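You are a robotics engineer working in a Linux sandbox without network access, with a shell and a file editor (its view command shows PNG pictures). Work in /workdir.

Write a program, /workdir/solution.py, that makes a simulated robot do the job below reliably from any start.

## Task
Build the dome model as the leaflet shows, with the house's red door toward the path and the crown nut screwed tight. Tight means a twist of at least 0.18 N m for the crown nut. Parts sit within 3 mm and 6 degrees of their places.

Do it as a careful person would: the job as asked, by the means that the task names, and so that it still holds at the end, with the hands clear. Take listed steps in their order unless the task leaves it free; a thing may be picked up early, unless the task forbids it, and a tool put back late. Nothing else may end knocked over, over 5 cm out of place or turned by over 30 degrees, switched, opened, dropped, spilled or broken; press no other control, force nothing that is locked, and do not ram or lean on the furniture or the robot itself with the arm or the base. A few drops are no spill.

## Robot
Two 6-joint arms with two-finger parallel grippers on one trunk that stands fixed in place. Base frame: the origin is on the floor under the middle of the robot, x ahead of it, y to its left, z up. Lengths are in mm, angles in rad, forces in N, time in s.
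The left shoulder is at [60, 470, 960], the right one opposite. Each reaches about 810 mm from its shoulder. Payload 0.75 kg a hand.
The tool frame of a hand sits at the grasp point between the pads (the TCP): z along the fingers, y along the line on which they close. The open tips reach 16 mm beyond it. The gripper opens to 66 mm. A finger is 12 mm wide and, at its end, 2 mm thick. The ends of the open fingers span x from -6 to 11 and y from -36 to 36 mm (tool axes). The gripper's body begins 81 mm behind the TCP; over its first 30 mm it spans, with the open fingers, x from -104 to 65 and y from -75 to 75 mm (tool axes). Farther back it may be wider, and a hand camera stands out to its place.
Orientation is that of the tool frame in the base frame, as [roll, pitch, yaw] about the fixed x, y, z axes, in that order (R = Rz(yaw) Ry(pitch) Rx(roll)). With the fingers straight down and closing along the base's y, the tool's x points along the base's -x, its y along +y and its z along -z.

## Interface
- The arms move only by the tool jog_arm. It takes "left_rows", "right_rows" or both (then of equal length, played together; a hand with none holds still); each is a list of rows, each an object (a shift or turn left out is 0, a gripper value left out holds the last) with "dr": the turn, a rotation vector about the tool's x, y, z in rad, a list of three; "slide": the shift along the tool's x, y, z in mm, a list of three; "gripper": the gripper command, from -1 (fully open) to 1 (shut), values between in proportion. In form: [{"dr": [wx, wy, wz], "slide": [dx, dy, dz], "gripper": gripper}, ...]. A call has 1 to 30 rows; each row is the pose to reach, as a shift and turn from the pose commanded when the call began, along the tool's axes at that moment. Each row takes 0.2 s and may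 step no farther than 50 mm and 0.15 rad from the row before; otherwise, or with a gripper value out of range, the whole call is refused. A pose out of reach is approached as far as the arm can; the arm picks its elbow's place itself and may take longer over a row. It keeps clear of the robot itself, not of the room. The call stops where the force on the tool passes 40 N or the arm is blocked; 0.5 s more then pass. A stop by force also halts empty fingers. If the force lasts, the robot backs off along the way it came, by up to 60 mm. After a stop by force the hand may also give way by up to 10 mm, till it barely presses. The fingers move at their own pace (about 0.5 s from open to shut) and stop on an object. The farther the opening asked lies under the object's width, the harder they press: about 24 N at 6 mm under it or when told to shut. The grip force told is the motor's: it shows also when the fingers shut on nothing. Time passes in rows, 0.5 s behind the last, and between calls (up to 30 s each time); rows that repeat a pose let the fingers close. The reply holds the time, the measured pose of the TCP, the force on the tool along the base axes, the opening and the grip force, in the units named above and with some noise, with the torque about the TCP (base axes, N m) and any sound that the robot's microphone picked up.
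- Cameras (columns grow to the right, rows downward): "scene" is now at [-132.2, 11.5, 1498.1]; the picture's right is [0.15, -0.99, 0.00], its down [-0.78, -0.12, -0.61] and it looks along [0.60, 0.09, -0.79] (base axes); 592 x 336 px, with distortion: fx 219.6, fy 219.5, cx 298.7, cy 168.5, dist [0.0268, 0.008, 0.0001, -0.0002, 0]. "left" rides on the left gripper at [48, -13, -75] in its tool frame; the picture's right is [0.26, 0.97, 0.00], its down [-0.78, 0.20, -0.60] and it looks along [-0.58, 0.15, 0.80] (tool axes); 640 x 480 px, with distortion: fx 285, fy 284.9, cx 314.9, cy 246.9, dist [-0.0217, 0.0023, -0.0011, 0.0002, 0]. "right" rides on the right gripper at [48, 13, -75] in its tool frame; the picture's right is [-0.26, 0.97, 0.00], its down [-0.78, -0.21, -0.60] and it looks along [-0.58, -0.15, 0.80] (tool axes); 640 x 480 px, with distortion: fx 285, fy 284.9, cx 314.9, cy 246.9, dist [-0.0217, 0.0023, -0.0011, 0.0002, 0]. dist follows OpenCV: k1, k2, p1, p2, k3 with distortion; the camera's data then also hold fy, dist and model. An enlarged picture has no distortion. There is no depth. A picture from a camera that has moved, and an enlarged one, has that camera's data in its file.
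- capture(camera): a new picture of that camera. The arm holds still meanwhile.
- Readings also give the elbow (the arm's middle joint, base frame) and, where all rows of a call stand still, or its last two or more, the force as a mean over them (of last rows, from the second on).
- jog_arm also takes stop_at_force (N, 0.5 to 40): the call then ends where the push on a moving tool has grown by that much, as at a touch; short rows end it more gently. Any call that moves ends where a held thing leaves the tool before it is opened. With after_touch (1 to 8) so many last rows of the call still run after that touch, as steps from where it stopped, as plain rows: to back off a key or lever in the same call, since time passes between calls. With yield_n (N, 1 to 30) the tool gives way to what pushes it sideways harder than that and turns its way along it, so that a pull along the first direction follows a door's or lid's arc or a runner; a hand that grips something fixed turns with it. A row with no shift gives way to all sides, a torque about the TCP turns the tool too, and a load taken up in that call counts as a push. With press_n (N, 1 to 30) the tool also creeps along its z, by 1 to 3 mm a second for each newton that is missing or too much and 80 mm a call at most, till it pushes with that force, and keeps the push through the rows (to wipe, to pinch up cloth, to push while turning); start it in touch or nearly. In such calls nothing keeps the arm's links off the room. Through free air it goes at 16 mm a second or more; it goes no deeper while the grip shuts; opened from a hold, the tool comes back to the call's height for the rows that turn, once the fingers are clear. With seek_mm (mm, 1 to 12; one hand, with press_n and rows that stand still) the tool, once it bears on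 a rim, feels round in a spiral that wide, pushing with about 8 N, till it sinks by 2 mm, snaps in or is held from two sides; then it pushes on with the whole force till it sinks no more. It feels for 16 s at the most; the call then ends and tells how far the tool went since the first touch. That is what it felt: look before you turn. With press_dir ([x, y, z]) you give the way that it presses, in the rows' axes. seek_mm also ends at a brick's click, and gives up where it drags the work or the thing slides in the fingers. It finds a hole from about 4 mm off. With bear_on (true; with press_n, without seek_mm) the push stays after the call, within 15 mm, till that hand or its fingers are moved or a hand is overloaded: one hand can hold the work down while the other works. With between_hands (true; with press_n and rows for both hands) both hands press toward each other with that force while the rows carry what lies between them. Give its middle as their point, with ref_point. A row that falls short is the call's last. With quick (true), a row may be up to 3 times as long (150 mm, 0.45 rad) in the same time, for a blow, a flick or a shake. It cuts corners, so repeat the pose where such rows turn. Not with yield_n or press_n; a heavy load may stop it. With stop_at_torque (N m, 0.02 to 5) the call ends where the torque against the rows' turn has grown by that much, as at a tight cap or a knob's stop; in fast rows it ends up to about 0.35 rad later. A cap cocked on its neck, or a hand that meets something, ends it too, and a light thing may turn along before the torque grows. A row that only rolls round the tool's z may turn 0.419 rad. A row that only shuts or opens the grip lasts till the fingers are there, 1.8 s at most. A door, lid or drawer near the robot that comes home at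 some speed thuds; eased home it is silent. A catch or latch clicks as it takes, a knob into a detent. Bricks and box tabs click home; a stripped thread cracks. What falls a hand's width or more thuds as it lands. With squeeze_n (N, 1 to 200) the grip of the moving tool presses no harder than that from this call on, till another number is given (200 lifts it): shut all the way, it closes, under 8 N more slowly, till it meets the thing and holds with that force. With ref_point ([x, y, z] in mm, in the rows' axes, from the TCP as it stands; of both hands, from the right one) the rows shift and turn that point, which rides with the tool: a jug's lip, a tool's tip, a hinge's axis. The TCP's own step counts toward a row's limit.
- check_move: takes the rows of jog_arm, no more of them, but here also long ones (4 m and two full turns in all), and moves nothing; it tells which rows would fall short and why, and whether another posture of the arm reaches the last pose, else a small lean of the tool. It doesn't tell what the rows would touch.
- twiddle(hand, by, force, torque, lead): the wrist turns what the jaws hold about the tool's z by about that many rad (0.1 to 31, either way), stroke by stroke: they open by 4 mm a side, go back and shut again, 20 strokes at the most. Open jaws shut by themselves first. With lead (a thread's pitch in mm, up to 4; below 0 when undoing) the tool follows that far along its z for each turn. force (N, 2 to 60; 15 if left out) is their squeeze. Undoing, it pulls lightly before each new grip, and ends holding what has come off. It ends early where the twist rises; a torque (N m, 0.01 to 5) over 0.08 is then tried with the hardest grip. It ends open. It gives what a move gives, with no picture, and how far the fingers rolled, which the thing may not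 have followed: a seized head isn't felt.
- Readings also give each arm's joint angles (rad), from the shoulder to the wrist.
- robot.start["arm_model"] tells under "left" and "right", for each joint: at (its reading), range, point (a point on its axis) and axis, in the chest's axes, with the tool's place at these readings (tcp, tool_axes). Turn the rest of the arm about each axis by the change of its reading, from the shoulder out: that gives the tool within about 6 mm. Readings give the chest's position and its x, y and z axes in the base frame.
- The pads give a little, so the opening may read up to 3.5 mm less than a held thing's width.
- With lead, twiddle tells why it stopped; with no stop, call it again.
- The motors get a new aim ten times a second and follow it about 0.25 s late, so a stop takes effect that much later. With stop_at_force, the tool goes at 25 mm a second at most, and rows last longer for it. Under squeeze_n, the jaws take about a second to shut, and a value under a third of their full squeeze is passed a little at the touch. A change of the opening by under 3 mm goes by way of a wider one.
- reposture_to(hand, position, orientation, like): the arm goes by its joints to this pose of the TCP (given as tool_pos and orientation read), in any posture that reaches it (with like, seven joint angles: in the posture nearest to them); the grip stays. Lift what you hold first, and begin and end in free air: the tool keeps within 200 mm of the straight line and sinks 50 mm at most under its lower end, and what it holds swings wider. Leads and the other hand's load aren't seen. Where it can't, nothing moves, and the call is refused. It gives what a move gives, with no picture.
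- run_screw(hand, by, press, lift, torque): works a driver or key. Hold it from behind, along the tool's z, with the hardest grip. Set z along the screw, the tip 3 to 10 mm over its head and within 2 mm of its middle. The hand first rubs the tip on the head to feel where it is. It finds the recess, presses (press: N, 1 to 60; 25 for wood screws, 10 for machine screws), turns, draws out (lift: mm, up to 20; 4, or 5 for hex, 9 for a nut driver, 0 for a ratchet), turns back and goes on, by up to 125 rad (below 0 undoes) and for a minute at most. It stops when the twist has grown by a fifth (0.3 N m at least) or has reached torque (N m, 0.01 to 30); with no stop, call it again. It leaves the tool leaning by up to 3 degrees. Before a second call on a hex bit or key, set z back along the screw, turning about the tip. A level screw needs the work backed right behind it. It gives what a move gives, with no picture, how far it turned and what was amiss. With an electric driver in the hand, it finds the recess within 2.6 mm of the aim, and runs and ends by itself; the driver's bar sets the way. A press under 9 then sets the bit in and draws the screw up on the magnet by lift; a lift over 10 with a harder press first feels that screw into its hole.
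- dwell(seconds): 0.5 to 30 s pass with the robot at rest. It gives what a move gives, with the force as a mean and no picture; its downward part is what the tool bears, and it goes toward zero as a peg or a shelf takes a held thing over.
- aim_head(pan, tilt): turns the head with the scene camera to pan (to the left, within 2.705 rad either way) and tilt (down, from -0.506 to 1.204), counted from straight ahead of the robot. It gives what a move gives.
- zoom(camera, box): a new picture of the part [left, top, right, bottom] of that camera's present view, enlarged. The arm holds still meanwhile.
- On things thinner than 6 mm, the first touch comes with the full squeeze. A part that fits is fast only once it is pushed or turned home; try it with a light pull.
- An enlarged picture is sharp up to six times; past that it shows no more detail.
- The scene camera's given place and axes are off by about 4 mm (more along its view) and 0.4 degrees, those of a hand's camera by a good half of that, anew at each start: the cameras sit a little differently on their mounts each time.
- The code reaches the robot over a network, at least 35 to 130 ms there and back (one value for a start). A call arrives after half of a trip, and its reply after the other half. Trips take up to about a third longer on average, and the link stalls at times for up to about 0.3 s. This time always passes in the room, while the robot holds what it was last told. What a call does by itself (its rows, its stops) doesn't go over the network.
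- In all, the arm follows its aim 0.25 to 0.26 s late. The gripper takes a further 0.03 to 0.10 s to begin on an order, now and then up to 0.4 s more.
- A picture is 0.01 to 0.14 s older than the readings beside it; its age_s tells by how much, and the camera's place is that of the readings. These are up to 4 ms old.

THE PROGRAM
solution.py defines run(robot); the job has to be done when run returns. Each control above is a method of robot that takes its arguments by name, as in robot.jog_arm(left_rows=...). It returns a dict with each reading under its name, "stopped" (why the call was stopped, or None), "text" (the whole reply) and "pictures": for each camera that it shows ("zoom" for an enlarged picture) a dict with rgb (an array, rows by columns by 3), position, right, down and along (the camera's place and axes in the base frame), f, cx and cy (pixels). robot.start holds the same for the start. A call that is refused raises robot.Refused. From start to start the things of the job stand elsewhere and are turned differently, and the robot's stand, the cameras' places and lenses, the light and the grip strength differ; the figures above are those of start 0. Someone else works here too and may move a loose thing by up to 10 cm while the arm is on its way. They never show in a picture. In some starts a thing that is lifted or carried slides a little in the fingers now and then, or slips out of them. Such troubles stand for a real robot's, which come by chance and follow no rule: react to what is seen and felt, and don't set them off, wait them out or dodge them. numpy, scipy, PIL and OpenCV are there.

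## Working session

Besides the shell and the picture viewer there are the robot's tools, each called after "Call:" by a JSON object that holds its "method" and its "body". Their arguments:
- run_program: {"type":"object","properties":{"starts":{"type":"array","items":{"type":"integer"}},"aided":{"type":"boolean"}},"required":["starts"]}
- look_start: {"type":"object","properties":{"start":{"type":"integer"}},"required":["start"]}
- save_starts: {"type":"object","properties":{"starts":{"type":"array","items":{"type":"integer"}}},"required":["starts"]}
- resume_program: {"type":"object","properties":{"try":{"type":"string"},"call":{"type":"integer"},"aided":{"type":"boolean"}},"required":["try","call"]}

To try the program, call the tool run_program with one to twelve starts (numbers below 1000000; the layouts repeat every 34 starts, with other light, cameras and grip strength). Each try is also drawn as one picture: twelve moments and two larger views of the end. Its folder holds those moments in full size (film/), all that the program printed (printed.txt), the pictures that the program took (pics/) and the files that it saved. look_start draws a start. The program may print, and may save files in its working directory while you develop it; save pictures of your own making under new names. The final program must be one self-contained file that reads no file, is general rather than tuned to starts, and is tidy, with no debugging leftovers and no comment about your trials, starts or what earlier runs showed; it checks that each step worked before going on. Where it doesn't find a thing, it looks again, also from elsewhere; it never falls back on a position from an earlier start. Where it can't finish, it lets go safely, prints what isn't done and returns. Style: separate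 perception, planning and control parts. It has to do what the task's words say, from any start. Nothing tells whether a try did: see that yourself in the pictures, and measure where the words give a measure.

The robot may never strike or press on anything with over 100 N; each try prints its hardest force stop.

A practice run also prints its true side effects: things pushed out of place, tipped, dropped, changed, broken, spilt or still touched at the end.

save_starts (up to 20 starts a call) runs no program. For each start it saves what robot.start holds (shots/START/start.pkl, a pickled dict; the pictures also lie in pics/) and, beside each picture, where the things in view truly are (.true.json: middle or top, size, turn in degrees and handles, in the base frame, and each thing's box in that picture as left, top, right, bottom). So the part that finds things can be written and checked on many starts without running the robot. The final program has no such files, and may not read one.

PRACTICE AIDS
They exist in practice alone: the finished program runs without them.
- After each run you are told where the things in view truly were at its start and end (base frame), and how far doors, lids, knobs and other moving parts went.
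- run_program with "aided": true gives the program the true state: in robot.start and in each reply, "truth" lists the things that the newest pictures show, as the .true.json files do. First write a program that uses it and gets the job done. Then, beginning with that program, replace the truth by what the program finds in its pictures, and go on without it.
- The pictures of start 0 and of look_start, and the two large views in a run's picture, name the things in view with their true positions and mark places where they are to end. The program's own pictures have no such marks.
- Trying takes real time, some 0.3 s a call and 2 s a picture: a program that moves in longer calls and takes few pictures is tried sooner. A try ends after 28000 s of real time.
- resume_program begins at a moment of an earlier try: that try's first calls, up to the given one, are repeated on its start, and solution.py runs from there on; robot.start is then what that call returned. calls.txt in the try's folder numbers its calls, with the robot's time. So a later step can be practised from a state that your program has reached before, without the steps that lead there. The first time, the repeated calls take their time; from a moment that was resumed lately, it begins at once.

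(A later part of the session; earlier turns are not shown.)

```bash
cd /workdir; cat src/j_motion.py src/k_skills.py
```

```text
# =============================================================================
# Control: moving a hand and taking pictures
# =============================================================================

class Setback(Exception):
    """A step did not work out."""


class Link:
    """The robot's calls; each reply brings the belief up to date."""

    def __init__(self, robot, belief, reply):
        self.robot, self.belief, self.reply = robot, belief, reply

    def call(self, name, **arguments):
        try:
            reply = getattr(self.robot, name)(**arguments)
        except self.robot.Refused as refusal:
            raise Setback(f"{name} was refused: {refusal}") from refusal
        if "left_width" in reply:
            self.reply = reply
            self.belief.take_readings(reply)
        return reply


def finger_command(width):
    return float(np.clip(1 - 2 * width / OPEN, -1, 1))


def eased(path, stride=48.0):
    """Rows along a path in joint space that start and end slowly."""
    path = np.array(path)
    along = np.concatenate([[0], np.cumsum(np.linalg.norm(np.diff(path, axis=0) * PathFinder.SCALE, axis=1) + 1e-6)])
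    stops = [0.0]
    while stops[-1] < along[-1]:
        stops.append(stops[-1] + min(stride, stride / 4 + 0.55 * min(stops[-1], along[-1] - stops[-1] - stride / 4)))
    return np.array([np.interp(stops[1:], along, column) for column in path.T]).T


def short_steps(start, aims):
    """Poses that lead through some aims in steps that one row may take."""
    steps = []
    for aim in aims:
        change = to_twist(inv(start) @ aim)
        count = int(max(norm(change[:3]) / 47, norm(change[3:]) / 0.125)) + 1
        steps += [between(start, aim, (k + 1) / count) for k in range(count)]
        start = aim
    return steps


class Hand:
    """Moves one arm. Its joints sag under their load and trail their command by some play, so the
    command leads the wanted pose by both, and by a trim that is learnt from the readings."""

    GIVE = np.array([0, 2.7, 2.4, 10, 10, 0]) * 1e-3
    PLAY = np.array([2.3, 4.0, 8.0, 3.5, 3.3, 2.5]) * 1e-3
    PLAY_PER_LOAD = np.array([0, 1.4, 0, 0, 0, 0]) * 1e-3
    STIFFNESS = np.array([43, 265, 227, 78, 37, 10.4])
    RUN_UP = np.array([5, 14, 14, 8, 8, 8]) * 1e-3
    FULL_SQUEEZE = 200

    def __init__(self, link, side):
        self.link, self.side, self.arm = link, side, link.belief.arms[side]
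        self.aim, self.lost = tool_pose(side, self.arm.read), True
        self.trim, self.trend = np.zeros(6), np.zeros(6)
        self.span, self.gripping, self.squeeze = OPEN, False, self.FULL_SQUEEZE

    @property
    def load(self):
        """The thing in the fingers, if any."""
        return next(iter(self.link.belief.held(self.arm)), None)

    @property
    def hold(self):
        return Hold(self.side, inv(self.load.local), self.span)

    def lead(self, read):
        load = arm_load(self.side, read)
        return (self.PLAY + self.PLAY_PER_LOAD * np.abs(load)) * self.trend - self.GIVE * load

    def regain_aim(self):
        """Sets the command afresh to where the tool is; it must be in free air."""
        self.trim, self.trend = np.zeros(6), np.zeros(6)
        aim = tool_pose(self.side, self.arm.read + self.lead(self.arm.read))
        self.link.call("reposture_to", hand=self.side, position=aim[:3, 3].tolist(),
                       orientation=Rotation.from_matrix(aim[:3, :3]).as_euler("xyz").tolist())
        self.aim, self.lost = aim, False

    def send(self, aims, gripper=None, squeeze=FULL_SQUEEZE):
        """Takes the command through some poses, in as few calls as it can.

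        A stop for a thing having left the tool counts only where the fingers have lost their load.
        """
        aims, options, partings = list(aims), {}, 0
        if gripper is not None:
            self.gripping = gripper == 1
        if gripper == 1 and squeeze != self.squeeze:
            self.squeeze = options["squeeze_n"] = squeeze
        while aims:
            aims = short_steps(self.aim, aims)
            twists = [to_twist(inv(self.aim) @ aim) for aim in aims[:30]]
            twists = itertools.takewhile(lambda twist: norm(twist[3:]) < 1.9, twists)
            rows = [{"slide": twist[:3].tolist(), "dr": twist[3:].tolist()} for twist in twists]
            if gripper is not None:
                rows[0]["gripper"] = gripper
            reply = self.link.call("jog_arm", **{self.side + "_rows": rows}, **options)
            trouble = "out of reach" if "out of reach" in reply else reply["stopped"]
            parting = re.search(r"row (\d+).*left the tool", trouble or "")
            if not trouble:
                self.aim, aims = aims[len(rows) - 1], aims[len(rows):]
            elif parting and partings < 3 and (self.load is None or self.arm.width > 2):
                partings += 1
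                self.aim, aims = tool_pose(self.side, self.arm.read), aims[min(int(parting[1]), len(aims) - 1):]
            else:
                self.aim, self.lost = tool_pose(self.side, self.arm.read), True
                raise Setback(f"the {self.side} arm stopped: {trouble}")

    def play(self, joints, learn=True, torques=None, wait=False, **options):
        """Moves the joints through a list of true angles, one row for each, with more torques on them if given.

        With wait, the fingers move first.
        """
        reads = [self.arm.reading_for(q) for q in joints]
        pushes = np.zeros((len(reads), 6)) if torques is None else torques / self.STIFFNESS
        aims, last = [self.aim] * wait, self.arm.read
        for read, push in zip(reads, pushes):
            moving = np.abs(read - last) > 1.5e-3
            self.trend = np.where(moving, np.sign(read - last), self.trend)
            last = np.where(moving, read, last)
            aims.append(tool_pose(self.side, read + self.lead(read) + self.trim + push))
        self.send(aims, **options)
        if learn:
            self.trim = np.clip(self.trim + 0.55 * (reads[-1] - self.arm.read), -0.04, 0.04)

    def follow(self, tools, **options):
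        """Moves the tool through a list of true poses."""
        joints = solve_joints(self.side, np.array(tools))
        if joint_room(joints).min() < -0.12:
            raise Setback(f"the {self.side} arm does not reach there")
        self.play(joints, **options)

    def glide(self, T, stride=12.0, **options):
        """Moves the tool in a straight line to a true pose, slowing down at the end."""
        start = self.arm.pose
        change = to_twist(inv(start) @ T)
        length, left = max(norm(change[:3]), 200 * norm(change[3:])), [0.0]
        while left[-1] + min(stride, 3 + left[-1]) < length - 2:
            left.append(left[-1] + min(stride, 3 + left[-1]))
        self.follow([between(start, T, 1 - distance / (length + 1e-6)) for distance in left[::-1]], **options)

    def run_up(self, start, T):
        """Goes back to a start and comes from there, so that each joint ends on a known side of its play."""
        first, last = solve_joints(self.side, np.array([start, T]))
        way = np.where(np.abs(last - first) > 2e-3, np.sign(last - first), np.where(self.trend < 0, -1, 1))
        first = last - way * np.maximum(np.abs(last - first), self.RUN_UP)
        self.play([first + (last - first) * share for share in (0.5, 0, 0, 0.35, 0.65, 0.85, 1)])

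    def carry_on(self, tools):
        """Moves the command as a list of poses moves from its first, so that no joint crosses its play unasked."""
        joints = solve_joints(self.side, np.array(tools))
        commands = solve_joints(self.side, self.aim) + joints[1:] - joints[0]
        self.send([tool_pose(self.side, q) for q in commands])

    def rock(self, T, point, down, sideways, turns=2):
        """With the tool at T, presses a point of what it holds down and round about, by so many newtons."""
        q = solve_joints(self.side, T)
        forces = [sideways * heading(a) - down * UP for a in np.arange(8 * turns) * np.pi / 4]
        forces = np.array([-0.5 * down * UP] + forces + [-down * UP, -0.3 * down * UP])
        self.play([q] * len(forces), learn=False, torques=forces @ levers(self.side, q, point).T)

    def set_fingers(self, width):
        self.send([self.aim], gripper=finger_command(width))
        return self.arm.width


class Eyes:
    """Takes enlarged pictures and fits the belief to them."""

    def __init__(self, link, lenses):
        self.link, self.belief, self.lenses = link, link.belief, lenses

    def aim_head(self, pan, tilt):
        self.link.call("aim_head", pan=pan, tilt=tilt)
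        self.lenses["scene"] = Picture(self.link.call("capture", camera="scene")["pictures"]["scene"]).balance()
        self.belief.mount_scene(self.lenses["scene"])

    def take(self, name, point=None, radius=None):
        """A picture of a ball round a point, as far as the camera sees it; the whole view if none is given."""
        lens = self.lenses[name]
        half, middle = lens.size / 2, lens.size / 2
        if point is not None:
            seen = apply(inv(self.belief.cameras[name].pose), point)
            if seen[2] > NEAR:
                half = half * np.clip(lens.f * radius * norm(seen) / seen[2] ** 2 / half[1], 1 / 6, 1)
                middle = np.clip(lens.project(seen), half, lens.size - half)
        box = np.concatenate([middle - half, middle + half]).round().astype(int).tolist()
        picture = Picture(self.link.call("zoom", camera=name, box=box)["pictures"]["zoom"])
        picture.gain = lens.gain
        return picture

    def look(self, name, things, point=None, radius=None):
        return Fit(self.belief, name, self.take(name, point, radius)).run(things)
# =============================================================================
# Control: getting about, picking up and handing over
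# =============================================================================

class Skills:
    """What the two hands can do."""

    def __init__(self, link, eyes):
        self.link, self.eyes, self.belief = link, eyes, link.belief
        self.hands = {side: Hand(link, side) for side in SIDES}
        self.upset = set()

    # -- getting about ---------------------------------------------------------

    def space(self, side):
        return Space(self.belief, side, [self.belief.arms[OTHER[side]].joints])

    def try_move(self, hand, goal, width=None):
        """Takes an arm through free air to some joint angles, if there is a way; its fingers may move meanwhile."""
        if hand.lost:
            hand.regain_aim()
        load = hand.load
        cloud = None if load is None else apply(load.local, thinned(load.shape.cloud, 9.0))
        path = PathFinder(self.space(hand.side), hand.arm.joints, goal, max(width or 0, hand.arm.width), cloud).find()
        if path is not None:
            hand.play(eased(path), gripper=None if width is None else finger_command(width))
            self.check_hold(hand)
        return path is not None

    def move(self, hand, goal, width=None):
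        """Likewise; the other arm gives way if it has to."""
        other = self.hands[OTHER[hand.side]]
        if not self.try_move(hand, goal, width):
            if not (other.load is None and self.rest(other.side) and self.try_move(hand, goal, width)):
                raise Setback(f"there is no way for the {hand.side} arm")

    def rest(self, side):
        """Takes an arm to its rest posture; tells whether it had to move."""
        hand, goal = self.hands[side], rest_joints(side)
        if np.abs(hand.arm.joints - goal).max() < 0.1:
            return False
        if not self.try_move(hand, goal):
            raise Setback(f"there is no way to rest the {side} arm")
        return True

    def make_room(self, side, tools):
        """Rests the other arm if it is near any of these tool poses."""
        other = self.belief.arms[OTHER[side]]
        mine = np.concatenate([arm_cloud(side, solve_joints(side, T), OPEN) for T in tools])
        if cKDTree(mine).query(arm_cloud(other.side, other.joints, OPEN))[0].min() < 70:
            self.rest(other.side)

    def watch(self, side, targets, preference, postures=None, skip=(), **choices):
        """Puts a free hand where its camera sees some points; tells whether it could.

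        It keeps clear of the other arm in each of some postures, and looks past it in the first of them.
        """
        postures = [self.belief.arms[OTHER[side]].joints] if postures is None else postures
        space, sight = Space(self.belief, side, postures), Space(self.belief, side, postures[:1], skip)
        views = viewpoints(self.belief, space, sight, targets, preference, **choices)
        return any(self.try_move(self.hands[side], q, OPEN) for q in itertools.islice(views, 4))

    def withdraw(self, hand):
        """Takes a hand away from whatever it may be touching."""
        space, T, load = self.space(hand.side), hand.arm.pose, hand.load
        if load is not None:
            if min(space.load_gap(apply(load.pose, load.shape.cloud)), space.hand_gap(T, hand.arm.width)) < 12:
                hand.glide(lifted(T, LIFT), 7, learn=False)
        elif hand.gripping or space.hand_gap(T, hand.arm.width) < 12:
            hand.set_fingers(loosened(hand.arm.width))
            hand.glide(way_out(space, T, hand.arm.width), learn=False)

    # -- holding ---------------------------------------------------------------

    def check_hold(self, hand):
        thing = hand.load
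        if thing is not None and hand.arm.width < 2:
            self.belief.lose(thing)
            raise Setback(f"the {thing.shape.name} slipped out of the fingers")

    def slacken(self, thing, shift, turn):
        """Allows for a thing having moved in the fingers, most easily round the line between them."""
        sigmas = spread((shift, 0.5 * shift, shift), (0.5 * turn, turn, 0.5 * turn))
        self.belief.loosen(thing, sigmas, inv(thing.local) @ pose(PAD))

    def jolted(self):
        """Allows for the loose base having been pushed."""
        self.belief.loosen(self.belief.base, spread((1, 1, 0), (0, 0, 0.5)))

    def see_load(self, hand, shift, turn, more=()):
        """Measures how a thing lies in the fingers."""
        self.check_hold(hand)
        thing = hand.load
        for scale in (1, 4):
            self.slacken(thing, shift * scale, turn * scale)
            fit = self.eyes.look(hand.side, [thing, *more])
            if fit.saw(thing):
                return True
        return fit.showed(thing, 20) and find_in_fingers(self.belief, fit.picture, thing)

    def close_on(self, hand, thing, hold):
        """From the doorstep of a grasp: looks, closes in and shuts the fingers."""
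        def goal():
            return thing.pose @ hold.tool

        def on_the_mark():
            return np.all(np.abs(apply(inv(hand.arm.pose) @ goal(), PAD) - PAD) < (2.5, 1.5, 2.0))

        if not self.eyes.look(hand.side, self.belief.things).saw(thing, 14):
            self.belief.loosen(thing, spread(6, 4), pose(thing.shape.centre))
            if not self.eyes.look(hand.side, [thing]).saw(thing, 14):
                raise Setback(f"the {hand.side} hand does not see the {thing.shape.name} where it was")
        hand.glide(backed(goal(), 40), 20)
        hand.glide(backed(goal(), 22))
        self.belief.loosen(thing, spread(0.7, 0.7))
        if not self.eyes.look(hand.side, [thing], apply(goal(), PAD), 75).saw(thing):
            raise Setback(f"the {hand.side} hand lost sight of the {thing.shape.name}")
        self.upset.add(thing)
        hand.glide(goal())
        for _ in range(3):
            if not on_the_mark():
                hand.run_up(backed(goal(), 20), goal())
        width = hand.set_fingers(0)
        if not max(hold.width - 6, 2) < width < hold.width + 5:
            raise Setback(f"the {hand.side} fingers did not close on the {thing.shape.name} as planned")
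        self.belief.attach(thing, hand.arm)
        hand.span = hold.width

    def let_go(self, hand):
        """Opens the fingers and draws them back."""
        hand.set_fingers(loosened(hand.arm.width))
        hand.glide(backed(hand.arm.pose, BACK), learn=False)

    def pick_up(self, thing, hold):
        hand, T = self.hands[hold.side], thing.pose @ hold.tool
        self.make_room(hand.side, [T, doorstep(T), lifted(T, 80)])
        self.move(hand, solve_joints(hand.side, doorstep(T)), opening(hold.width))
        self.belief.loosen(thing, spread((2, 2, 0.2), (0.2, 0.2, 2)), inv(thing.pose) @ pose(thing.middle))
        self.close_on(hand, thing, hold)
        hand.glide(lifted(hand.arm.pose, LIFT), 7)
        self.see_load(hand, 1.5, 3)

    def hand_over(self, giver, hold, meeting):
        thing, taker = giver.load, self.hands[hold.side]
        self.make_room(giver.side, [meeting @ inv(thing.local)])
        self.move(giver, solve_joints(giver.side, meeting @ inv(thing.local)))
        self.see_load(giver, 0.5, 1)
        self.move(taker, solve_joints(taker.side, backed(thing.pose @ hold.tool, BACK)), opening(hold.width))
        self.close_on(taker, thing, hold)
        self.let_go(giver)
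        self.see_load(taker, 1.5, 3)

    def set_down(self, hand, T):
        """Stands the held thing on the table or the turf."""
        thing, base = hand.load, self.belief.base
        local = inv(base.pose) @ T

        def tool(height):
            return lifted(base.pose @ local, height) @ inv(thing.local)

        self.make_room(hand.side, [tool(0), tool(90)])
        self.move(hand, solve_joints(hand.side, tool(LIFT)))
        self.see_load(hand, 0.5, 1, [base])
        hand.glide(tool(14))
        hand.glide(tool(4))
        hand.glide(tool(-1.0), 3, learn=False)
        self.belief.attach(thing, self.belief.table)
        self.let_go(hand)
        self.belief.loosen(thing, spread(1.5, 2), pose(thing.shape.centre))
        self.eyes.look(hand.side, [thing, base])
```

```bash
cd /workdir; cat src/l_insert.py src/m_screw.py src/i_swing.py src/i_views.py
```

```text
# =============================================================================
# Control: setting a part into its place
# =============================================================================

class Insertion:
    """Sets the thing in a hand into its place, while the other hand's camera watches from another side."""

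    def __init__(self, skills, hand, place, goal):
        self.skills, self.belief, self.hand, self.place, self.thing = skills, skills.belief, hand, place, hand.load
        self.turn = pose(R=rot_z(yaw_of(inv(place.aim) @ goal)))
        self.watcher = "scene"

    def tool(self, height):
        """The tool's pose with the thing so high above its seat."""
        return lifted(self.place.aim @ self.turn, height) @ inv(self.thing.local)

    @property
    def offset(self):
        return inv(self.place.aim @ self.turn) @ self.thing.pose

    @property
    def height(self):
        return self.thing.pose[2, 3] - self.place.pose[2, 3]

    def post_watcher(self):
        hand, place, T = self.hand, self.place, self.tool(0)
        postures = solve_joints(hand.side, np.array([T, lifted(T, place.entry + 30), backed(T, BACK)]))
        targets = apply(place.aim, [(0, 0, place.entry + 3), (0, 0, place.entry + 14)])
        own = unit((T @ self.belief.cameras[hand.side].local)[:3, 3] - targets[0])
        side = OTHER[hand.side]
        if self.skills.watch(side, targets, lambda ways: 1.5 * (ways @ own) ** 2, postures, [self.thing, place.parent]):
            self.watcher = side
        else:
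            self.skills.rest(side)
        self.skills.eyes.look(self.watcher, self.belief.things)

    def measure(self, shift, turn):
        """Measures the held thing against its place with two cameras."""
        thing, place, eyes = self.thing, self.place, self.skills.eyes
        self.skills.check_hold(self.hand)
        for scale in (1, 4):
            self.skills.slacken(thing, scale * shift, scale * turn)
            fits = [eyes.look(self.hand.side, [thing, *place.marks])]
            middle = (apply(place.pose, UP * place.entry) + thing.middle) / 2
            fits.append(eyes.look(self.watcher, [thing, *place.marks], middle, max(0.8 * thing.shape.radius, 42)))
            if any(fit.saw(thing) for fit in fits) and any(fit.saw(mark) for fit in fits for mark in place.marks):
                return
            self.skills.jolted()
        raise Setback(f"the {thing.shape.name} and its place do not show as expected")

    def line_up(self):
        """Brings the thing to just above the rim."""
        low = self.place.entry + 3.5
        self.hand.glide(self.tool(low))
        for attempt in range(5):
            self.hand.run_up(self.tool(low + 20), self.tool(low))
            if self.place.stray(self.offset) < 0.9 + 0.1 * attempt and lean_of(self.offset) < 1.5 * DEG:
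                break

    def lower(self, height, stride):
        count = int(abs(self.height - height) / stride) + 1
        self.hand.follow([self.tool(h) for h in np.linspace(self.height, height, count + 1)[1:]], learn=False)

    def rock(self, down, sideways):
        self.hand.rock(self.tool(self.height - 2), self.thing.pose[:3, 3], down, sideways)
        self.skills.jolted()

    def enter(self):
        """Lowers the thing past the rim; tells whether it went in."""
        inside = self.place.entry - 3.2
        self.hand.carry_on([self.tool(h) for h in np.linspace(self.height, max(self.place.entry - 6, -1), 5)])
        if self.height > inside:
            self.rock(3.0, 1.8)
        return self.height <= inside

    def seat(self):
        """Lowers the thing to its seat; tells whether it got there."""
        for _ in range(4):
            self.lower(-2.0, 4)
            if self.height > 1.2:
                self.rock(4.0, 1.5)
            self.measure(0.7, 2)
            if not 1.5 < self.height < self.place.entry - 2:
                break
        return self.height <= 1.5

    def release(self):
        """Lets go, and looks how the thing sits."""
        skills, place, thing = self.skills, self.place, self.thing
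        drop = max(self.height, 0)
        self.belief.put(thing, place.parent, place.local @ self.turn, np.zeros(6))
        skills.let_go(self.hand)
        skills.jolted()
        for scale in (1, 3):
            self.belief.loosen(thing, scale * spread((0.6, 0.6, 1 + 0.6 * drop), 1.5))
            fits = [skills.eyes.look(name, [thing, *place.marks], thing.middle, thing.shape.radius + 35)
                    for name in (self.hand.side, self.watcher)]
            if any(fit.saw(thing) for fit in fits):
                return
        raise Setback(f"the {thing.shape.name} does not show in its place")

    def run(self):
        skills, hand, place = self.skills, self.hand, self.place
        skills.make_room(hand.side, [self.tool(0), self.tool(90)])
        skills.move(hand, solve_joints(hand.side, self.tool(place.entry + 34)))
        skills.see_load(hand, 0.5, 1, [self.belief.base])
        self.post_watcher()
        for attempt in range(4):
            hand.glide(self.tool(place.entry + 20), learn=not attempt)
            self.measure(*((0.7, 2) if attempt else (0.3, 0.5)))
            self.line_up()
            if self.enter() and (self.seat() or (attempt and self.height < place.entry - 4)):
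                return self.release()
        raise Setback(f"the {self.thing.shape.name} does not go in")
# =============================================================================
# Control: screwing the nut tight
# =============================================================================

class Screwing:
    """Runs the nut down the stud stroke by stroke, and tightens it.

    The fingers squeeze so that they slip on the nut well above the twist asked for, but before the model turns along.
    """

    SQUEEZE, TIGHT, GAP = 24, 0.38, 41.0

    def __init__(self, skills, nut):
        self.skills, self.belief, self.nut, self.mast = skills, skills.belief, nut, nut.parent
        self.swing = best_swing(self.belief, nut, apply(self.mast.pose, THREAD_END * UP))
        self.hand, self.watcher, self.turn = skills.hands[self.swing.side], "scene", self.swing.first
        self.frame = {thing: thing.local for thing in self.belief.things if thing.shape in (MAST, RIB)}

    @property
    def point(self):
        """The underside of the nut, on the axis on which the mast belongs."""
        return np.append(apply(self.belief.base.pose, (TURF + THREAD_END) * UP)[:2], self.nut.pose[2, 3])

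    @property
    def thread_left(self):
        """The angle by which the nut is still short of its seat."""
        return (self.nut.local[2, 3] - THREAD_END) / PITCH * 2 * np.pi

    @property
    def twist(self):
        """The twist on the nut, from the share of it that the last joint bears."""
        torque = self.skills.link.reply[self.hand.side + "_ft_torque"]
        return -(self.hand.arm.pose[:3, 2] @ torque) / np.cos(self.swing.lean)

    def tool(self, turn, lift=0.0):
        return self.swing.tools(self.point + lift * UP, [turn])[0]

    def arc(self, end, lift=0.0):
        turns = np.linspace(self.turn, end, int(abs(end - self.turn) / (3 * DEG)) + 2)
        return solve_joints(self.hand.side, self.swing.tools(self.point + lift * UP, turns))

    def measure(self, names):
        """Looks how far down the nut is."""
        belief = self.belief
        self.skills.jolted()
        belief.loosen(self.nut, spread((0.1, 0.1, 0.5), 0.1))
        for thing, local in self.frame.items():
            sigmas = spread((0.2, 0.2, 0.5), (0.7, 0.7, 3)) if thing is self.mast else spread(0.4, 0.8)
            belief.put(thing, belief.base, local, sigmas)
        dome = [thing for thing in belief.things if thing.shape in (BASE, MAST, RIB, HOOP, NUT)]
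        fits = [self.skills.eyes.look(name, dome, self.nut.middle, 110) for name in names]
        return any(fit.saw(self.nut, 14) for fit in fits)

    def get_ready(self):
        skills, swing, hand = self.skills, self.swing, self.hand
        if swing.angle < 20 * DEG:
            raise Setback("no hand can turn the nut")
        tools = np.array([self.tool(turn) for turn in np.linspace(swing.last, swing.first, 5)])
        skills.make_room(hand.side, tools)
        skills.move(hand, solve_joints(hand.side, self.tool(swing.last, 35)), self.GAP)
        self.turn, side = swing.last, OTHER[hand.side]
        if skills.watch(side, apply(self.nut.pose, [2 * UP, 8 * UP]), lambda ways: 2 * ways[:, 2],
                        solve_joints(hand.side, tools), [self.nut, self.mast], elevations=(10, 20, 33)):
            self.watcher = side
        else:
            skills.rest(side)
        for name in (self.watcher, hand.side):
            skills.eyes.look(name, self.belief.things)
        hand.glide(self.tool(self.turn, 18))
        if not self.measure([hand.side, self.watcher]):
            raise Setback("the nut does not show on the stud")

    def swing_back(self, turn):
        """Opens the fingers, takes them back over the nut and lowers them round it."""
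        hand = self.hand
        descent = solve_joints(hand.side, np.array([self.tool(turn, lift) for lift in (18, 12, 7, 3, 0)]))
        hand.play([*eased([hand.arm.joints, *self.arc(turn, 18)]), *descent], wait=True, gripper=finger_command(self.GAP))
        self.turn = turn
        for _ in range(4):
            miss = apply(hand.arm.pose, PAD) - apply(self.tool(turn), PAD)
            if -1.7 < miss[2] < 2.7 and norm(miss[:2]) < 2.5:
                return
            hand.run_up(self.tool(turn, 18), self.tool(turn))
        raise Setback("the fingers do not get round the nut")

    def stroke(self, angle):
        """Grips the nut and turns it, bearing down lightly."""
        hand, rows = self.hand, eased(self.arc(self.turn - angle), 30)
        rows = np.concatenate([rows, rows[-1:], rows[-1:]])
        torques = np.array([levers(hand.side, q, self.point) @ (-2.5 * UP) for q in rows])
        self.turn -= angle
        hand.play(rows, learn=False, torques=torques, wait=not hand.gripping, gripper=1, squeeze=self.SQUEEZE)
        if not 20 < hand.arm.width < 39:
            raise Setback("the fingers came off the nut")
        self.nut.local = shifted(self.nut.local, -UP * np.clip(self.thread_left, 0, angle) * PITCH / (2 * np.pi))

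    def feel(self):
        """Turns on in small steps; tells whether the nut held against the fingers before the stroke ran out.

        It does where the twist is high, or where it has risen and the knurl's corners force the fingers apart.
        """
        widths, twists = [], []
        while self.turn - self.swing.last > 5 * DEG:
            self.stroke(min(8 * DEG, self.turn - self.swing.last))
            widths.append(self.hand.arm.width)
            twists.append(self.twist)
            if twists[-1] > self.TIGHT or (widths[-1] - min(widths) > 0.9 and np.ptp(twists) > 0.15):
                return True
        return False

    def run(self):
        """Ends when the nut has held against two grips and is seen on its seat."""
        self.get_ready()
        swing, hand, felt = self.swing, self.hand, 0
        for _ in range(int((self.thread_left + 4 * np.pi) / swing.angle) + 6):
            free = 0 if felt else min(self.thread_left - 0.6 * np.pi, swing.angle)
            self.swing_back(swing.first if free > 0 else min(swing.first, swing.last + 120 * DEG))
            if free > 10 * DEG:
                self.stroke(free)
            felt += self.feel()
            if felt == 2:
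                break
            self.measure([self.watcher])
        hand.set_fingers(self.GAP)
        hand.glide(self.tool(self.turn, 35), learn=False)
        if not (self.measure([self.watcher, hand.side]) and self.thread_left < 1.4 * np.pi and felt == 2):
            raise Setback("the nut does not come tight on its seat")
# =============================================================================
# Planning: strokes that turn the nut
# =============================================================================

class Swing:
    """A hand that pinches the nut's knurl and swings round the stud, clockwise from one turn to another.

    Few places let the fingers point straight down, so the hand may lean.
    """

    def __init__(self, side, lean):
        self.side, self.lean, self.first, self.last = side, lean, 0.0, 0.0
        self.hold = pinching_tool(KNURL_GRIP * UP, rot_y(lean) @ np.diag([-1.0, 1.0, -1.0]), -UP)

    @property
    def angle(self):
        return self.first - self.last

    def tools(self, point, turns):
        """Tool poses with the underside of the nut at a point."""
        return np.array([pose(point, rot_z(turn)) for turn in turns]) @ self.hold

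    def widen(self, space, point):
        """Takes the longest stretch that the arm can follow."""
        turns = np.arange(720, 0, -5) * DEG
        tools = self.tools(point, turns[:72])
        q = solve_joints(self.side, tools)
        room = np.minimum(joint_room(q), joint_room(solve_joints(self.side, lifted(tools, 15))))
        free = (room > 0.09) & (q[:, 4] > 0.42)
        for i in np.flatnonzero(free):
            free[i] = space.arm_gap(q[i], 42, most=4) > 2
        linked = np.tile(free & np.roll(free, 1) & (np.abs(q - np.roll(q, 1, 0)).max(1) < 0.3), 2)
        begin = 0
        for i in range(1, len(turns)):
            begin = max(begin, i - 60) if linked[i] else i
            if turns[begin] - turns[i] > self.angle + 1e-6:
                self.first, self.last = turns[begin], turns[i]
        return self


def best_swing(belief, nut, point):
    """The hand and the lean that give the longest stroke."""
    swings = []
    for side in SIDES:
        space = Space(belief, side, skip=[nut])
        swings += [Swing(side, lean).widen(space, point) for lean in np.arange(-65, 5, 5) * DEG]
    return max(swings, key=lambda swing: swing.angle * (1 - 0.2 * abs(swing.lean)))
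# =============================================================================
# Planning: where to look from
# =============================================================================

def rest_joints(side):
    """A posture beside the table, out of the scene camera's way."""
    sign = 1 if side == "left" else -1
    return solve_joints(side, pose((300, sign * 560, 1090), rot_z(sign * 0.35) @ np.diag([-1.0, 1.0, -1.0])))


def unhidden(space, eyes, targets):
    """For each eye, the share of the targets that nothing hides."""
    rays = eyes[:, None] - targets
    steps = np.concatenate([np.arange(9, 60, 4), np.arange(60, 300, 9)])[:, None]
    points = targets[:, None] + unit(rays)[:, :, None] * np.minimum(steps, np.linalg.norm(rays, axis=2)[..., None, None])
    gaps = space.tree.query(points, distance_upper_bound=14)[0]
    return (gaps > np.clip(steps[:, 0] / 7, 2.6, 13)).all(2).mean(1)


def viewpoints(belief, space, sight, targets, preference, elevations=(20, 33, 46, 60), distances=(180, 240, 320)):
    """Postures from which a hand's camera sees some points, the best first.

    The arm keeps clear of space, the view of sight. preference gives the cost of each direction toward the camera.
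    """
    middle, side = targets.mean(0), space.side
    choices = itertools.product(np.arange(0, 360, 15) * DEG, np.array(elevations) * DEG, distances)
    turns, rises, distances = np.array(list(choices)).T
    outward = np.c_[np.cos(turns) * np.cos(rises), np.sin(turns) * np.cos(rises), np.sin(rises)]
    eyes = middle + outward * distances[:, None]
    right = unit(np.cross(UP, outward))
    cameras = np.tile(np.eye(4), (len(eyes), 1, 1))
    cameras[:, :3] = np.stack([right, np.cross(-outward, right), -outward, eyes], -1)
    aims = np.array([pose(R=rot_z(roll) @ rot(X_AXIS * -0.25)) for roll in np.arange(0, 360, 45) * DEG])
    tools = cameras[:, None] @ aims @ inv(belief.cameras[side].local)
    costs = posture_cost(side, [tools])
    reached = np.isfinite(costs).any(1)
    shares = np.zeros(len(eyes))
    shares[reached] = unhidden(sight, eyes[reached], targets)
    costs += (distances / 350 + preference(outward) + np.where(shares > 0, 2.5 * (1 - shares), np.inf))[:, None]
    joints = solve_joints(side, tools)
    costs += 0.06 * np.abs(joints - belief.arms[side].joints).sum(-1)
    for i in np.argsort(costs, axis=None)[:min(np.isfinite(costs).sum(), 400)]:
        q = joints.reshape(-1, 6)[i]
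        if space.arm_gap(q, OPEN, most=42) > 40:
            yield q
```

```bash
cd /workdir; cat src/n_survey.py src/o_job.py src/h_places.py
```

```text
# =============================================================================
# Control: taking stock
# =============================================================================

class Survey:
    """Finds the things: with the scene camera first, with the hands' cameras where that does not do."""

    HEAD_AIMS = ((0.0, 0.85), (0.6, 0.85), (-0.6, 0.85), (0.0, 0.5))
    DISTRICTS = ((-40, 330, 0), (-40, -330, 0))
    SCAN = ((0, 0), (-60, 280), (-60, -280), (-190, 0), (-60, 520), (-60, -520), (140, 150), (140, -150))

    def __init__(self, skills):
        self.skills, self.eyes, self.belief = skills, skills.eyes, skills.belief
        self.haunts = {}

    def find_base(self):
        """Finds the base, and by its size the height of the table."""
        belief = self.belief
        for pan, tilt in self.HEAD_AIMS:
            self.eyes.aim_head(pan, tilt)
            middle = Search(belief, "scene", self.eyes.take("scene")).turf_middle()
            if middle is not None:
                ray = unit(belief.cameras["scene"].pose[:3, 3] - middle)
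                belief.put(belief.table, None, pose(middle - TURF * UP), np.zeros(6))
                belief.loosen(belief.table, spread((0, 0, 30), 0), pose(R=turn_between(UP, ray)))
                if self.try_spot("scene", belief.base, middle):
                    return self.eyes.look("scene", [belief.base], middle, 1.1 * BASE_RADIUS)
        raise Setback("the base was not found")

    def rests(self, thing):
        """The ways in which a thing may rest; it stands upright unless it may have been upset."""
        return rest_poses(thing.shape)[:None if thing in self.skills.upset else 1]

    def try_spot(self, name, thing, spot):
        picture = self.eyes.take(name, spot, 1.2 * thing.shape.radius + 25)
        guesses = Search(self.belief, name, picture).guesses(thing, spot, self.rests(thing))
        return admit(self.belief, name, picture, thing, guesses)

    def try_haunts(self, name, thing):
        """Looks for a thing in the places that it came from and was going to."""
        for parent, local in self.haunts.get(thing, ()):
            T = parent.pose @ local
            picture = self.eyes.take(name, apply(T, thing.shape.centre), 1.2 * thing.shape.radius + 25)
            if admit(self.belief, name, picture, thing, [(1.0, T)]):
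                return True
        return False

    def search(self, name, point=None, radius=None):
        """Looks for all that is missing in one view."""
        picture = self.eyes.look(name, self.belief.things, point, radius).picture
        for thing in self.belief.missing:
            spots = Search(self.belief, name, picture).spots(thing.shape)
            any(self.try_spot(name, thing, spot) for spot in spots[:4])

    def approach(self, targets, preference, **choices):
        """Brings the nearer free hand to where its camera sees some points; gives its side, or None."""
        for side in sorted(SIDES, key=lambda side: norm(targets[0] - SHOULDER[side])):
            if self.skills.hands[side].load is None and self.skills.watch(side, targets, preference, **choices):
                return side
        return None

    def look_closely(self, thing, preference=lambda ways: np.zeros(len(ways)), **choices):
        targets = apply(thing.pose, thing.shape.cloud[::len(thing.shape.cloud) // 9])
        return self.approach(targets, preference, skip=[thing], **choices)

    def find_missing(self):
        belief, sought = self.belief, self.belief.missing
        for thing in sought:
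            self.try_haunts("scene", thing)
        for point in apply(belief.table.pose, self.DISTRICTS):
            if belief.missing:
                self.search("scene", point, 260)
        for x, y in self.SCAN:
            if belief.missing:
                side = self.approach(apply(belief.table.pose, [(x, y, 30)]), lambda ways: ways[:, 0],
                                     elevations=(55, 70), distances=(330,), skip=belief.kit)
                if side is not None:
                    self.search(side)
        for thing in sought:
            if thing.found and (thing in self.haunts or thing.shape is MAST):
                self.second_look(thing)
            if thing.found and thing.shape is HOUSE:
                self.find_door(thing)
        self.skills.upset.update(belief.missing)

    def second_look(self, thing):
        """Finds a thing anew with a hand's camera, which tells better how it lies and is turned."""
        side = self.look_closely(thing, elevations=(46, 60))
        if side is not None:
            self.eyes.look(side, [other for other in self.belief.things if other is not thing])
            T, middle = thing.pose, thing.middle
            self.belief.lose(thing)
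            picture = self.eyes.take(side, middle, 1.2 * thing.shape.radius + 25)
            guesses = Search(self.belief, side, picture).guesses(thing, middle, self.rests(thing))
            admit(self.belief, side, picture, thing, guesses + [(max(score for score, _ in guesses), T)])

    def find_door(self, house):
        """Makes sure which long side of the house has the door."""
        side = door_side(self.eyes.look("scene", [house], house.middle, 55), house)
        for sign in (-1, 1):
            name = side == 0 and self.look_closely(house, lambda ways: -3 * sign * ways @ house.pose[:3, 1])
            if name:
                self.eyes.look(name, self.belief.things)
                side = door_side(self.eyes.look(name, [house], house.middle, 55), house)
        if side < 0:
            self.belief.put(house, house.parent, house.local @ pose(R=rot_z(np.pi)), spread((2, 2, 1), (1, 1, 2)))

    def confirm(self, name, thing):
        """Looks closely at a thing where it is believed to be; it is lost if it should show there and does not."""
        for shift in (1, 5):
            self.belief.loosen(thing, spread((shift, shift, 0), (0, 0, shift)), inv(thing.pose) @ pose(thing.middle))
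            fit = self.eyes.look(name, [thing], thing.middle, thing.shape.radius + 25)
            if fit.saw(thing, 14) or not fit.showed(thing, 14):
                return
        self.belief.lose(thing)

    def take_stock(self, doubtful=()):
        """Looks whether the loose things are where they were, and finds those that are not."""
        belief = self.belief
        fits = [self.eyes.look("scene", belief.things, point, 260) for point in apply(belief.table.pose, self.DISTRICTS)]
        for thing in belief.kit:
            loose = thing.parent is belief.table and not any(fit.saw(thing, 10) for fit in fits)
            if thing.known and (loose or thing in doubtful):
                self.confirm("scene", thing)
        if belief.missing:
            for side in SIDES:
                self.skills.rest(side)
            self.find_missing()

    def inspect(self, parts):
        """Measures the parts on the base from two sides; one that should show and does not is lost."""
        belief, skills, names = self.belief, self.skills, []
        middle = apply(belief.base.pose, 80 * UP)
        for side, sign in zip(SIDES, (1, -1)):
            if parts and skills.hands[side].load is None and skills.watch(
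                    side, middle[None], lambda ways: -2 * ways @ (-0.6, 0.8 * sign, 0), skip=belief.kit,
                    elevations=(20, 33), distances=(320,)):
                self.eyes.look(side, belief.things)
                names.append(side)
        for scale in (1, 3):
            for thing in parts:
                belief.loosen(thing, scale * spread(0.8, 1.2))
            fits = [self.eyes.look(name, [belief.base, *parts], middle, 150) for name in (names + ["scene"])[:2] if parts]
            parts = [thing for thing in parts if not any(fit.saw(thing, 10) for fit in fits)
                     and any(fit.showed(thing, 20) for fit in fits)]
        for thing in parts:
            if all(fit.missed(thing, 20) for fit in fits if fit.showed(thing, 20)):
                belief.lose(thing)
# =============================================================================
# Control: the job
# =============================================================================

class Job:
    """Works through the leaflet; after a setback it takes stock and goes on from what it finds."""

    PATIENCE = 7

    def __init__(self, robot):
        reply = robot.dwell(seconds=1.5)
        lenses = {side: Picture(robot.capture(camera=side)["pictures"][side]).balance() for side in SIDES}
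        self.belief = Belief(reply, lenses)
        for side, arm in self.belief.arms.items():
            Fit(self.belief, side, lenses[side]).run([Finger(arm, sign) for sign in (1, -1)])
        link = Link(robot, self.belief, reply)
        self.eyes = Eyes(link, lenses)
        self.skills = Skills(link, self.eyes)
        self.survey = Survey(self.skills)
        self.places, self.filled, self.tight = leaflet(self.belief), {}, False
        self.part, self.failed = None, {thing: [] for thing in self.belief.kit}

    def begin(self):
        """Takes the arms out of the way and finds the things."""
        for side, hand in self.skills.hands.items():
            hand.regain_aim()
            hand.play(eased([hand.arm.joints, hand.arm.joints - 0.1 * np.eye(6)[1], rest_joints(side)]))
        self.survey.find_base()
        self.survey.find_missing()

    def holder(self, thing):
        return next((hand for hand in self.skills.hands.values() if hand.load is thing), None)

    def review(self):
        """Brings the list of filled places up to date with what has been seen."""
        for place in self.places:
            thing = self.filled.pop(place, None)
            covered = any(other.shape in COVERS.get(place.shape, ()) for other in self.filled)
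            for other in self.belief.all_of(place.shape):
                limit = 0.75 if other is not thing else 1.5 if covered else 0.95
                if other.known and place.parent.known and not self.holder(other) and place.misfit(other) < limit:
                    self.filled[place] = other
                    if other.parent is not place.parent:
                        self.belief.attach(other, place.parent)

    def next_place(self):
        """The first empty place; a part that is already in a hand goes first."""
        empty = [place for place in self.places if place not in self.filled]
        held = [hand.load.shape for hand in self.skills.hands.values() if hand.load is not None]
        return min(empty, key=lambda place: place.shape not in held, default=None)

    def choose_part(self, place):
        """The part for a place: one in a hand, in its way, or astray, before those that wait; from right to left."""
        spare = [thing for thing in self.belief.all_of(place.shape) if thing.known and thing not in self.filled.values()]
        if not spare or not place.parent.known:
            raise Setback(f"a part for the {place.name} was not found")
        return min(spare, key=lambda thing: (not self.holder(thing), norm(place.offset(thing)[:3, 3]) > 30,
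                                             thing not in self.survey.haunts, thing.pose[1, 3]))

    def fill(self, place):
        """Takes a part to a place, from hand to hand if need be."""
        skills, thing = self.skills, self.choose_part(place)
        self.part = thing
        origin = self.survey.haunts.get(thing, [(thing.parent, thing.local)])[0]
        self.survey.haunts[thing] = [origin, (place.parent, place.local)]
        for _ in range(7):
            hand, router = self.holder(thing), Router(self.belief, thing, place.aim, self.failed[thing])
            step = router.pick() if hand is None else router.onward(hand.hold)
            if step.kind is None and hand is not None:
                step = router.laying_down(hand.hold)
            if step.kind is None:
                raise Setback(f"there is no way to take the {thing.shape.name} to its place")
            self.failed[thing].append(step.hold or hand.hold)
            if step.kind == "pick":
                skills.pick_up(thing, step.hold)
            elif step.kind == "hand over":
                skills.hand_over(hand, step.hold, step.at)
            elif step.kind == "set down":
                skills.set_down(hand, step.at)
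            else:
                Insertion(skills, hand, place, step.at).run()
                break
            self.failed[thing].pop()
        if thing.shape is HOUSE:
            self.survey.find_door(thing)
        self.review()
        if place not in self.filled:
            raise Setback(f"the {place.name} does not sit right")

    def recover(self):
        """After a setback: gets the hands clear and takes stock."""
        skills, part = self.skills, self.part
        for hand in skills.hands.values():
            if hand.load is not None and hand.arm.width < 2:
                self.belief.lose(hand.load)
        hands = sorted(skills.hands.values(), key=lambda hand: hand.load is not None)
        for hand in hands:
            skills.withdraw(hand)
        for hand in hands:
            skills.rest(hand.side)
        waiting = part is not None and part.known and part.parent in (self.belief.table, self.belief.rack)
        self.survey.take_stock([part] * waiting)
        self.review()
        if not waiting:
            self.inspect()

    def inspect(self):
        """Measures all parts on the model anew."""
        for place, thing in self.filled.items():
            self.belief.put(thing, place.parent, place.seat(thing), spread(0, (0, 0, 3 * (thing.shape is MAST))))
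        self.survey.inspect([thing for thing in self.belief.things if self.belief.base in thing.carriers])
        self.review()

    def work(self):
        """Does the next step; tells whether there was one."""
        place = self.next_place()
        if place is not None and place.shape is NUT:
            self.inspect()
            place = self.next_place()
        if place is not None:
            self.tight = False
            if not self.holder(self.part):
                self.survey.take_stock()
            self.fill(place)
        elif not self.tight:
            self.part = self.filled[self.places[-1]]
            Screwing(self.skills, self.part).run()
            self.tight = True
            self.inspect()
        else:
            return False
        return True

    def run(self):
        """Goes on till the job is done, or till one place has had too many setbacks."""
        setbacks, begun, shaken = {}, False, False
        while True:
            try:
                if not begun:
                    self.begin()
                elif shaken:
                    self.recover()
                begun, shaken = True, False
                if not self.work():
                    return
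            except Setback as setback:
                print("Setback:", setback)
                shaken, place = True, self.next_place()
                setbacks[place] = setbacks.get(place, 0) + 1
                if setbacks[place] > self.PATIENCE:
                    return

    def free_hand(self, hand):
        """Puts down what a hand holds, and takes it clear."""
        self.skills.withdraw(hand)
        if hand.load is not None:
            step = Router(self.belief, hand.load, hand.load.pose).laying_down(hand.hold)
            if step.kind is None:
                raise Setback(f"there is no room for the {hand.load.shape.name}")
            self.skills.set_down(hand, step.at)
        self.skills.rest(hand.side)

    def finish(self):
        """Frees the hands and tells what is not done."""
        for hand in sorted(self.skills.hands.values(), key=lambda hand: hand.load is not None):
            for _ in range(3):
                try:
                    self.free_hand(hand)
                    break
                except Setback as setback:
                    print("Setback:", setback)
        undone = [place.name for place in self.places if place not in self.filled]
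        undone += [] if self.tight else ["tightening the nut"]
        print("Not done: " + ", ".join(undone) if undone else "The model is built and the crown nut is tight.")


def run(robot):
    job = Job(robot)
    try:
        job.run()
    finally:
        job.finish()
# =============================================================================
# Planning: the places of the leaflet
# =============================================================================

EDGE_RADIUS = {HOUSE: 17, ROOF: 14, MAST: 6}
COVERS = {HOUSE: (ROOF,), ROOF: (RIB,), TREE: (RIB,), MAST: (RIB,), RIB: (HOOP, NUT), HOOP: (NUT,)}


class Place:
    """Where a part goes: its pose in another thing, and how far above this it meets the rim."""

    def __init__(self, name, shape, parent, local, entry):
        self.name, self.shape, self.parent, self.local, self.entry = name, shape, parent, local, entry

    @property
    def pose(self):
        return self.parent.pose @ self.local

    @property
    def aim(self):
        """The pose in which the part is brought in."""
        return self.pose

    @property
    def marks(self):
        """The things that tell where the place is."""
        return [self.parent, *self.parent.carriers]

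    def seat(self, thing):
        """The nearest of the poses in which a thing sits here, in the parent's frame."""
        turn = yaw_of(inv(self.pose) @ thing.pose)
        return self.local @ pose(R=rot_z(turn - wrap(turn, 2 * np.pi / (thing.shape.symmetry or 3600))))

    def offset(self, thing):
        return inv(self.parent.pose @ self.seat(thing)) @ thing.pose

    def misfit(self, thing):
        """How far a thing is from this place, as a share of the 3 mm and 6 degrees that are allowed."""
        T, centre = self.offset(thing), thing.shape.centre
        return max(norm(apply(T, centre) - centre) / 3, norm(rotvec(T)) / (6 * DEG))

    def stray(self, offset):
        """How far to the side the part's leading edge is, at an offset from its aim."""
        return norm(offset[:2, 3]) + EDGE_RADIUS.get(self.shape, 0) * abs(yaw_of(offset))


class RibPlace(Place):
    """A rib's foot goes into a socket of the base, its top into a slot of the mast."""

    MOUTH = rib_point(RIB_INNER, np.arccos(24 / RIB_INNER))

    def __init__(self, name, base, mast, turn):
        super().__init__(name, RIB, base, pose(RIB_RADIUS * heading(turn) + TURF * UP, rot_z(turn)), 14.0)
        self.mast = mast

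    @property
    def aim(self):
        """Turned toward the slot as it stands, and leaning back so that the foot goes in first."""
        slots = [24 * heading(turn) + 133 * UP for turn in RIB_TURNS]
        slots = apply(inv(self.pose) @ self.mast.pose, slots)
        x, y, _ = slots[np.argmax(slots[:, 0])]
        return self.pose @ pose(R=rot_z(np.clip(y / x, -2.5 * DEG, 2.5 * DEG)) @ rot_y(1.5 * DEG))

    @property
    def marks(self):
        return [self.parent, self.mast]

    def stray(self, offset):
        return max(norm(offset[:2, 3]), 0.8 * abs(apply(offset, self.MOUTH)[1]))


class NutPlace(Place):
    """The nut is set on the start of the thread; it is in its place anywhere down the thread."""

    def __init__(self, name, mast):
        super().__init__(name, NUT, mast, pose((0, 0, THREAD_START)), STUD_TOP - THREAD_START)

    def seat(self, thing):
        height = (inv(self.pose) @ thing.pose)[2, 3]
        return shifted(super().seat(thing), UP * np.clip(height, THREAD_END - THREAD_START, 0))


def leaflet(belief):
    """The places, in the order of the leaflet's steps; the far ribs come before the near ones."""
    base, (house,), (mast,) = belief.base, belief.all_of(HOUSE), belief.all_of(MAST)
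    return [Place("house", HOUSE, base, pose((*FRAME_AT, TURF), rot_z(-np.pi / 2)), 5.5),
            Place("roof", ROOF, house, pose((0, 0, 25.2)), 6.8),
            Place("right tree", TREE, base, pose((*TREE_AT[1], TURF)), 12.5),
            Place("left tree", TREE, base, pose((*TREE_AT[0], TURF)), 12.5),
            Place("mast", MAST, base, pose((0, 0, TURF)), 24),
            *[RibPlace(f"rib {n}", base, mast, turn) for n, turn in enumerate(RIB_TURNS[[5, 0, 4, 1, 3, 2]], 1)],
            Place("hoop", HOOP, base, pose((0, 0, 103.7)), 12),
            NutPlace("crown nut", mast)]
```

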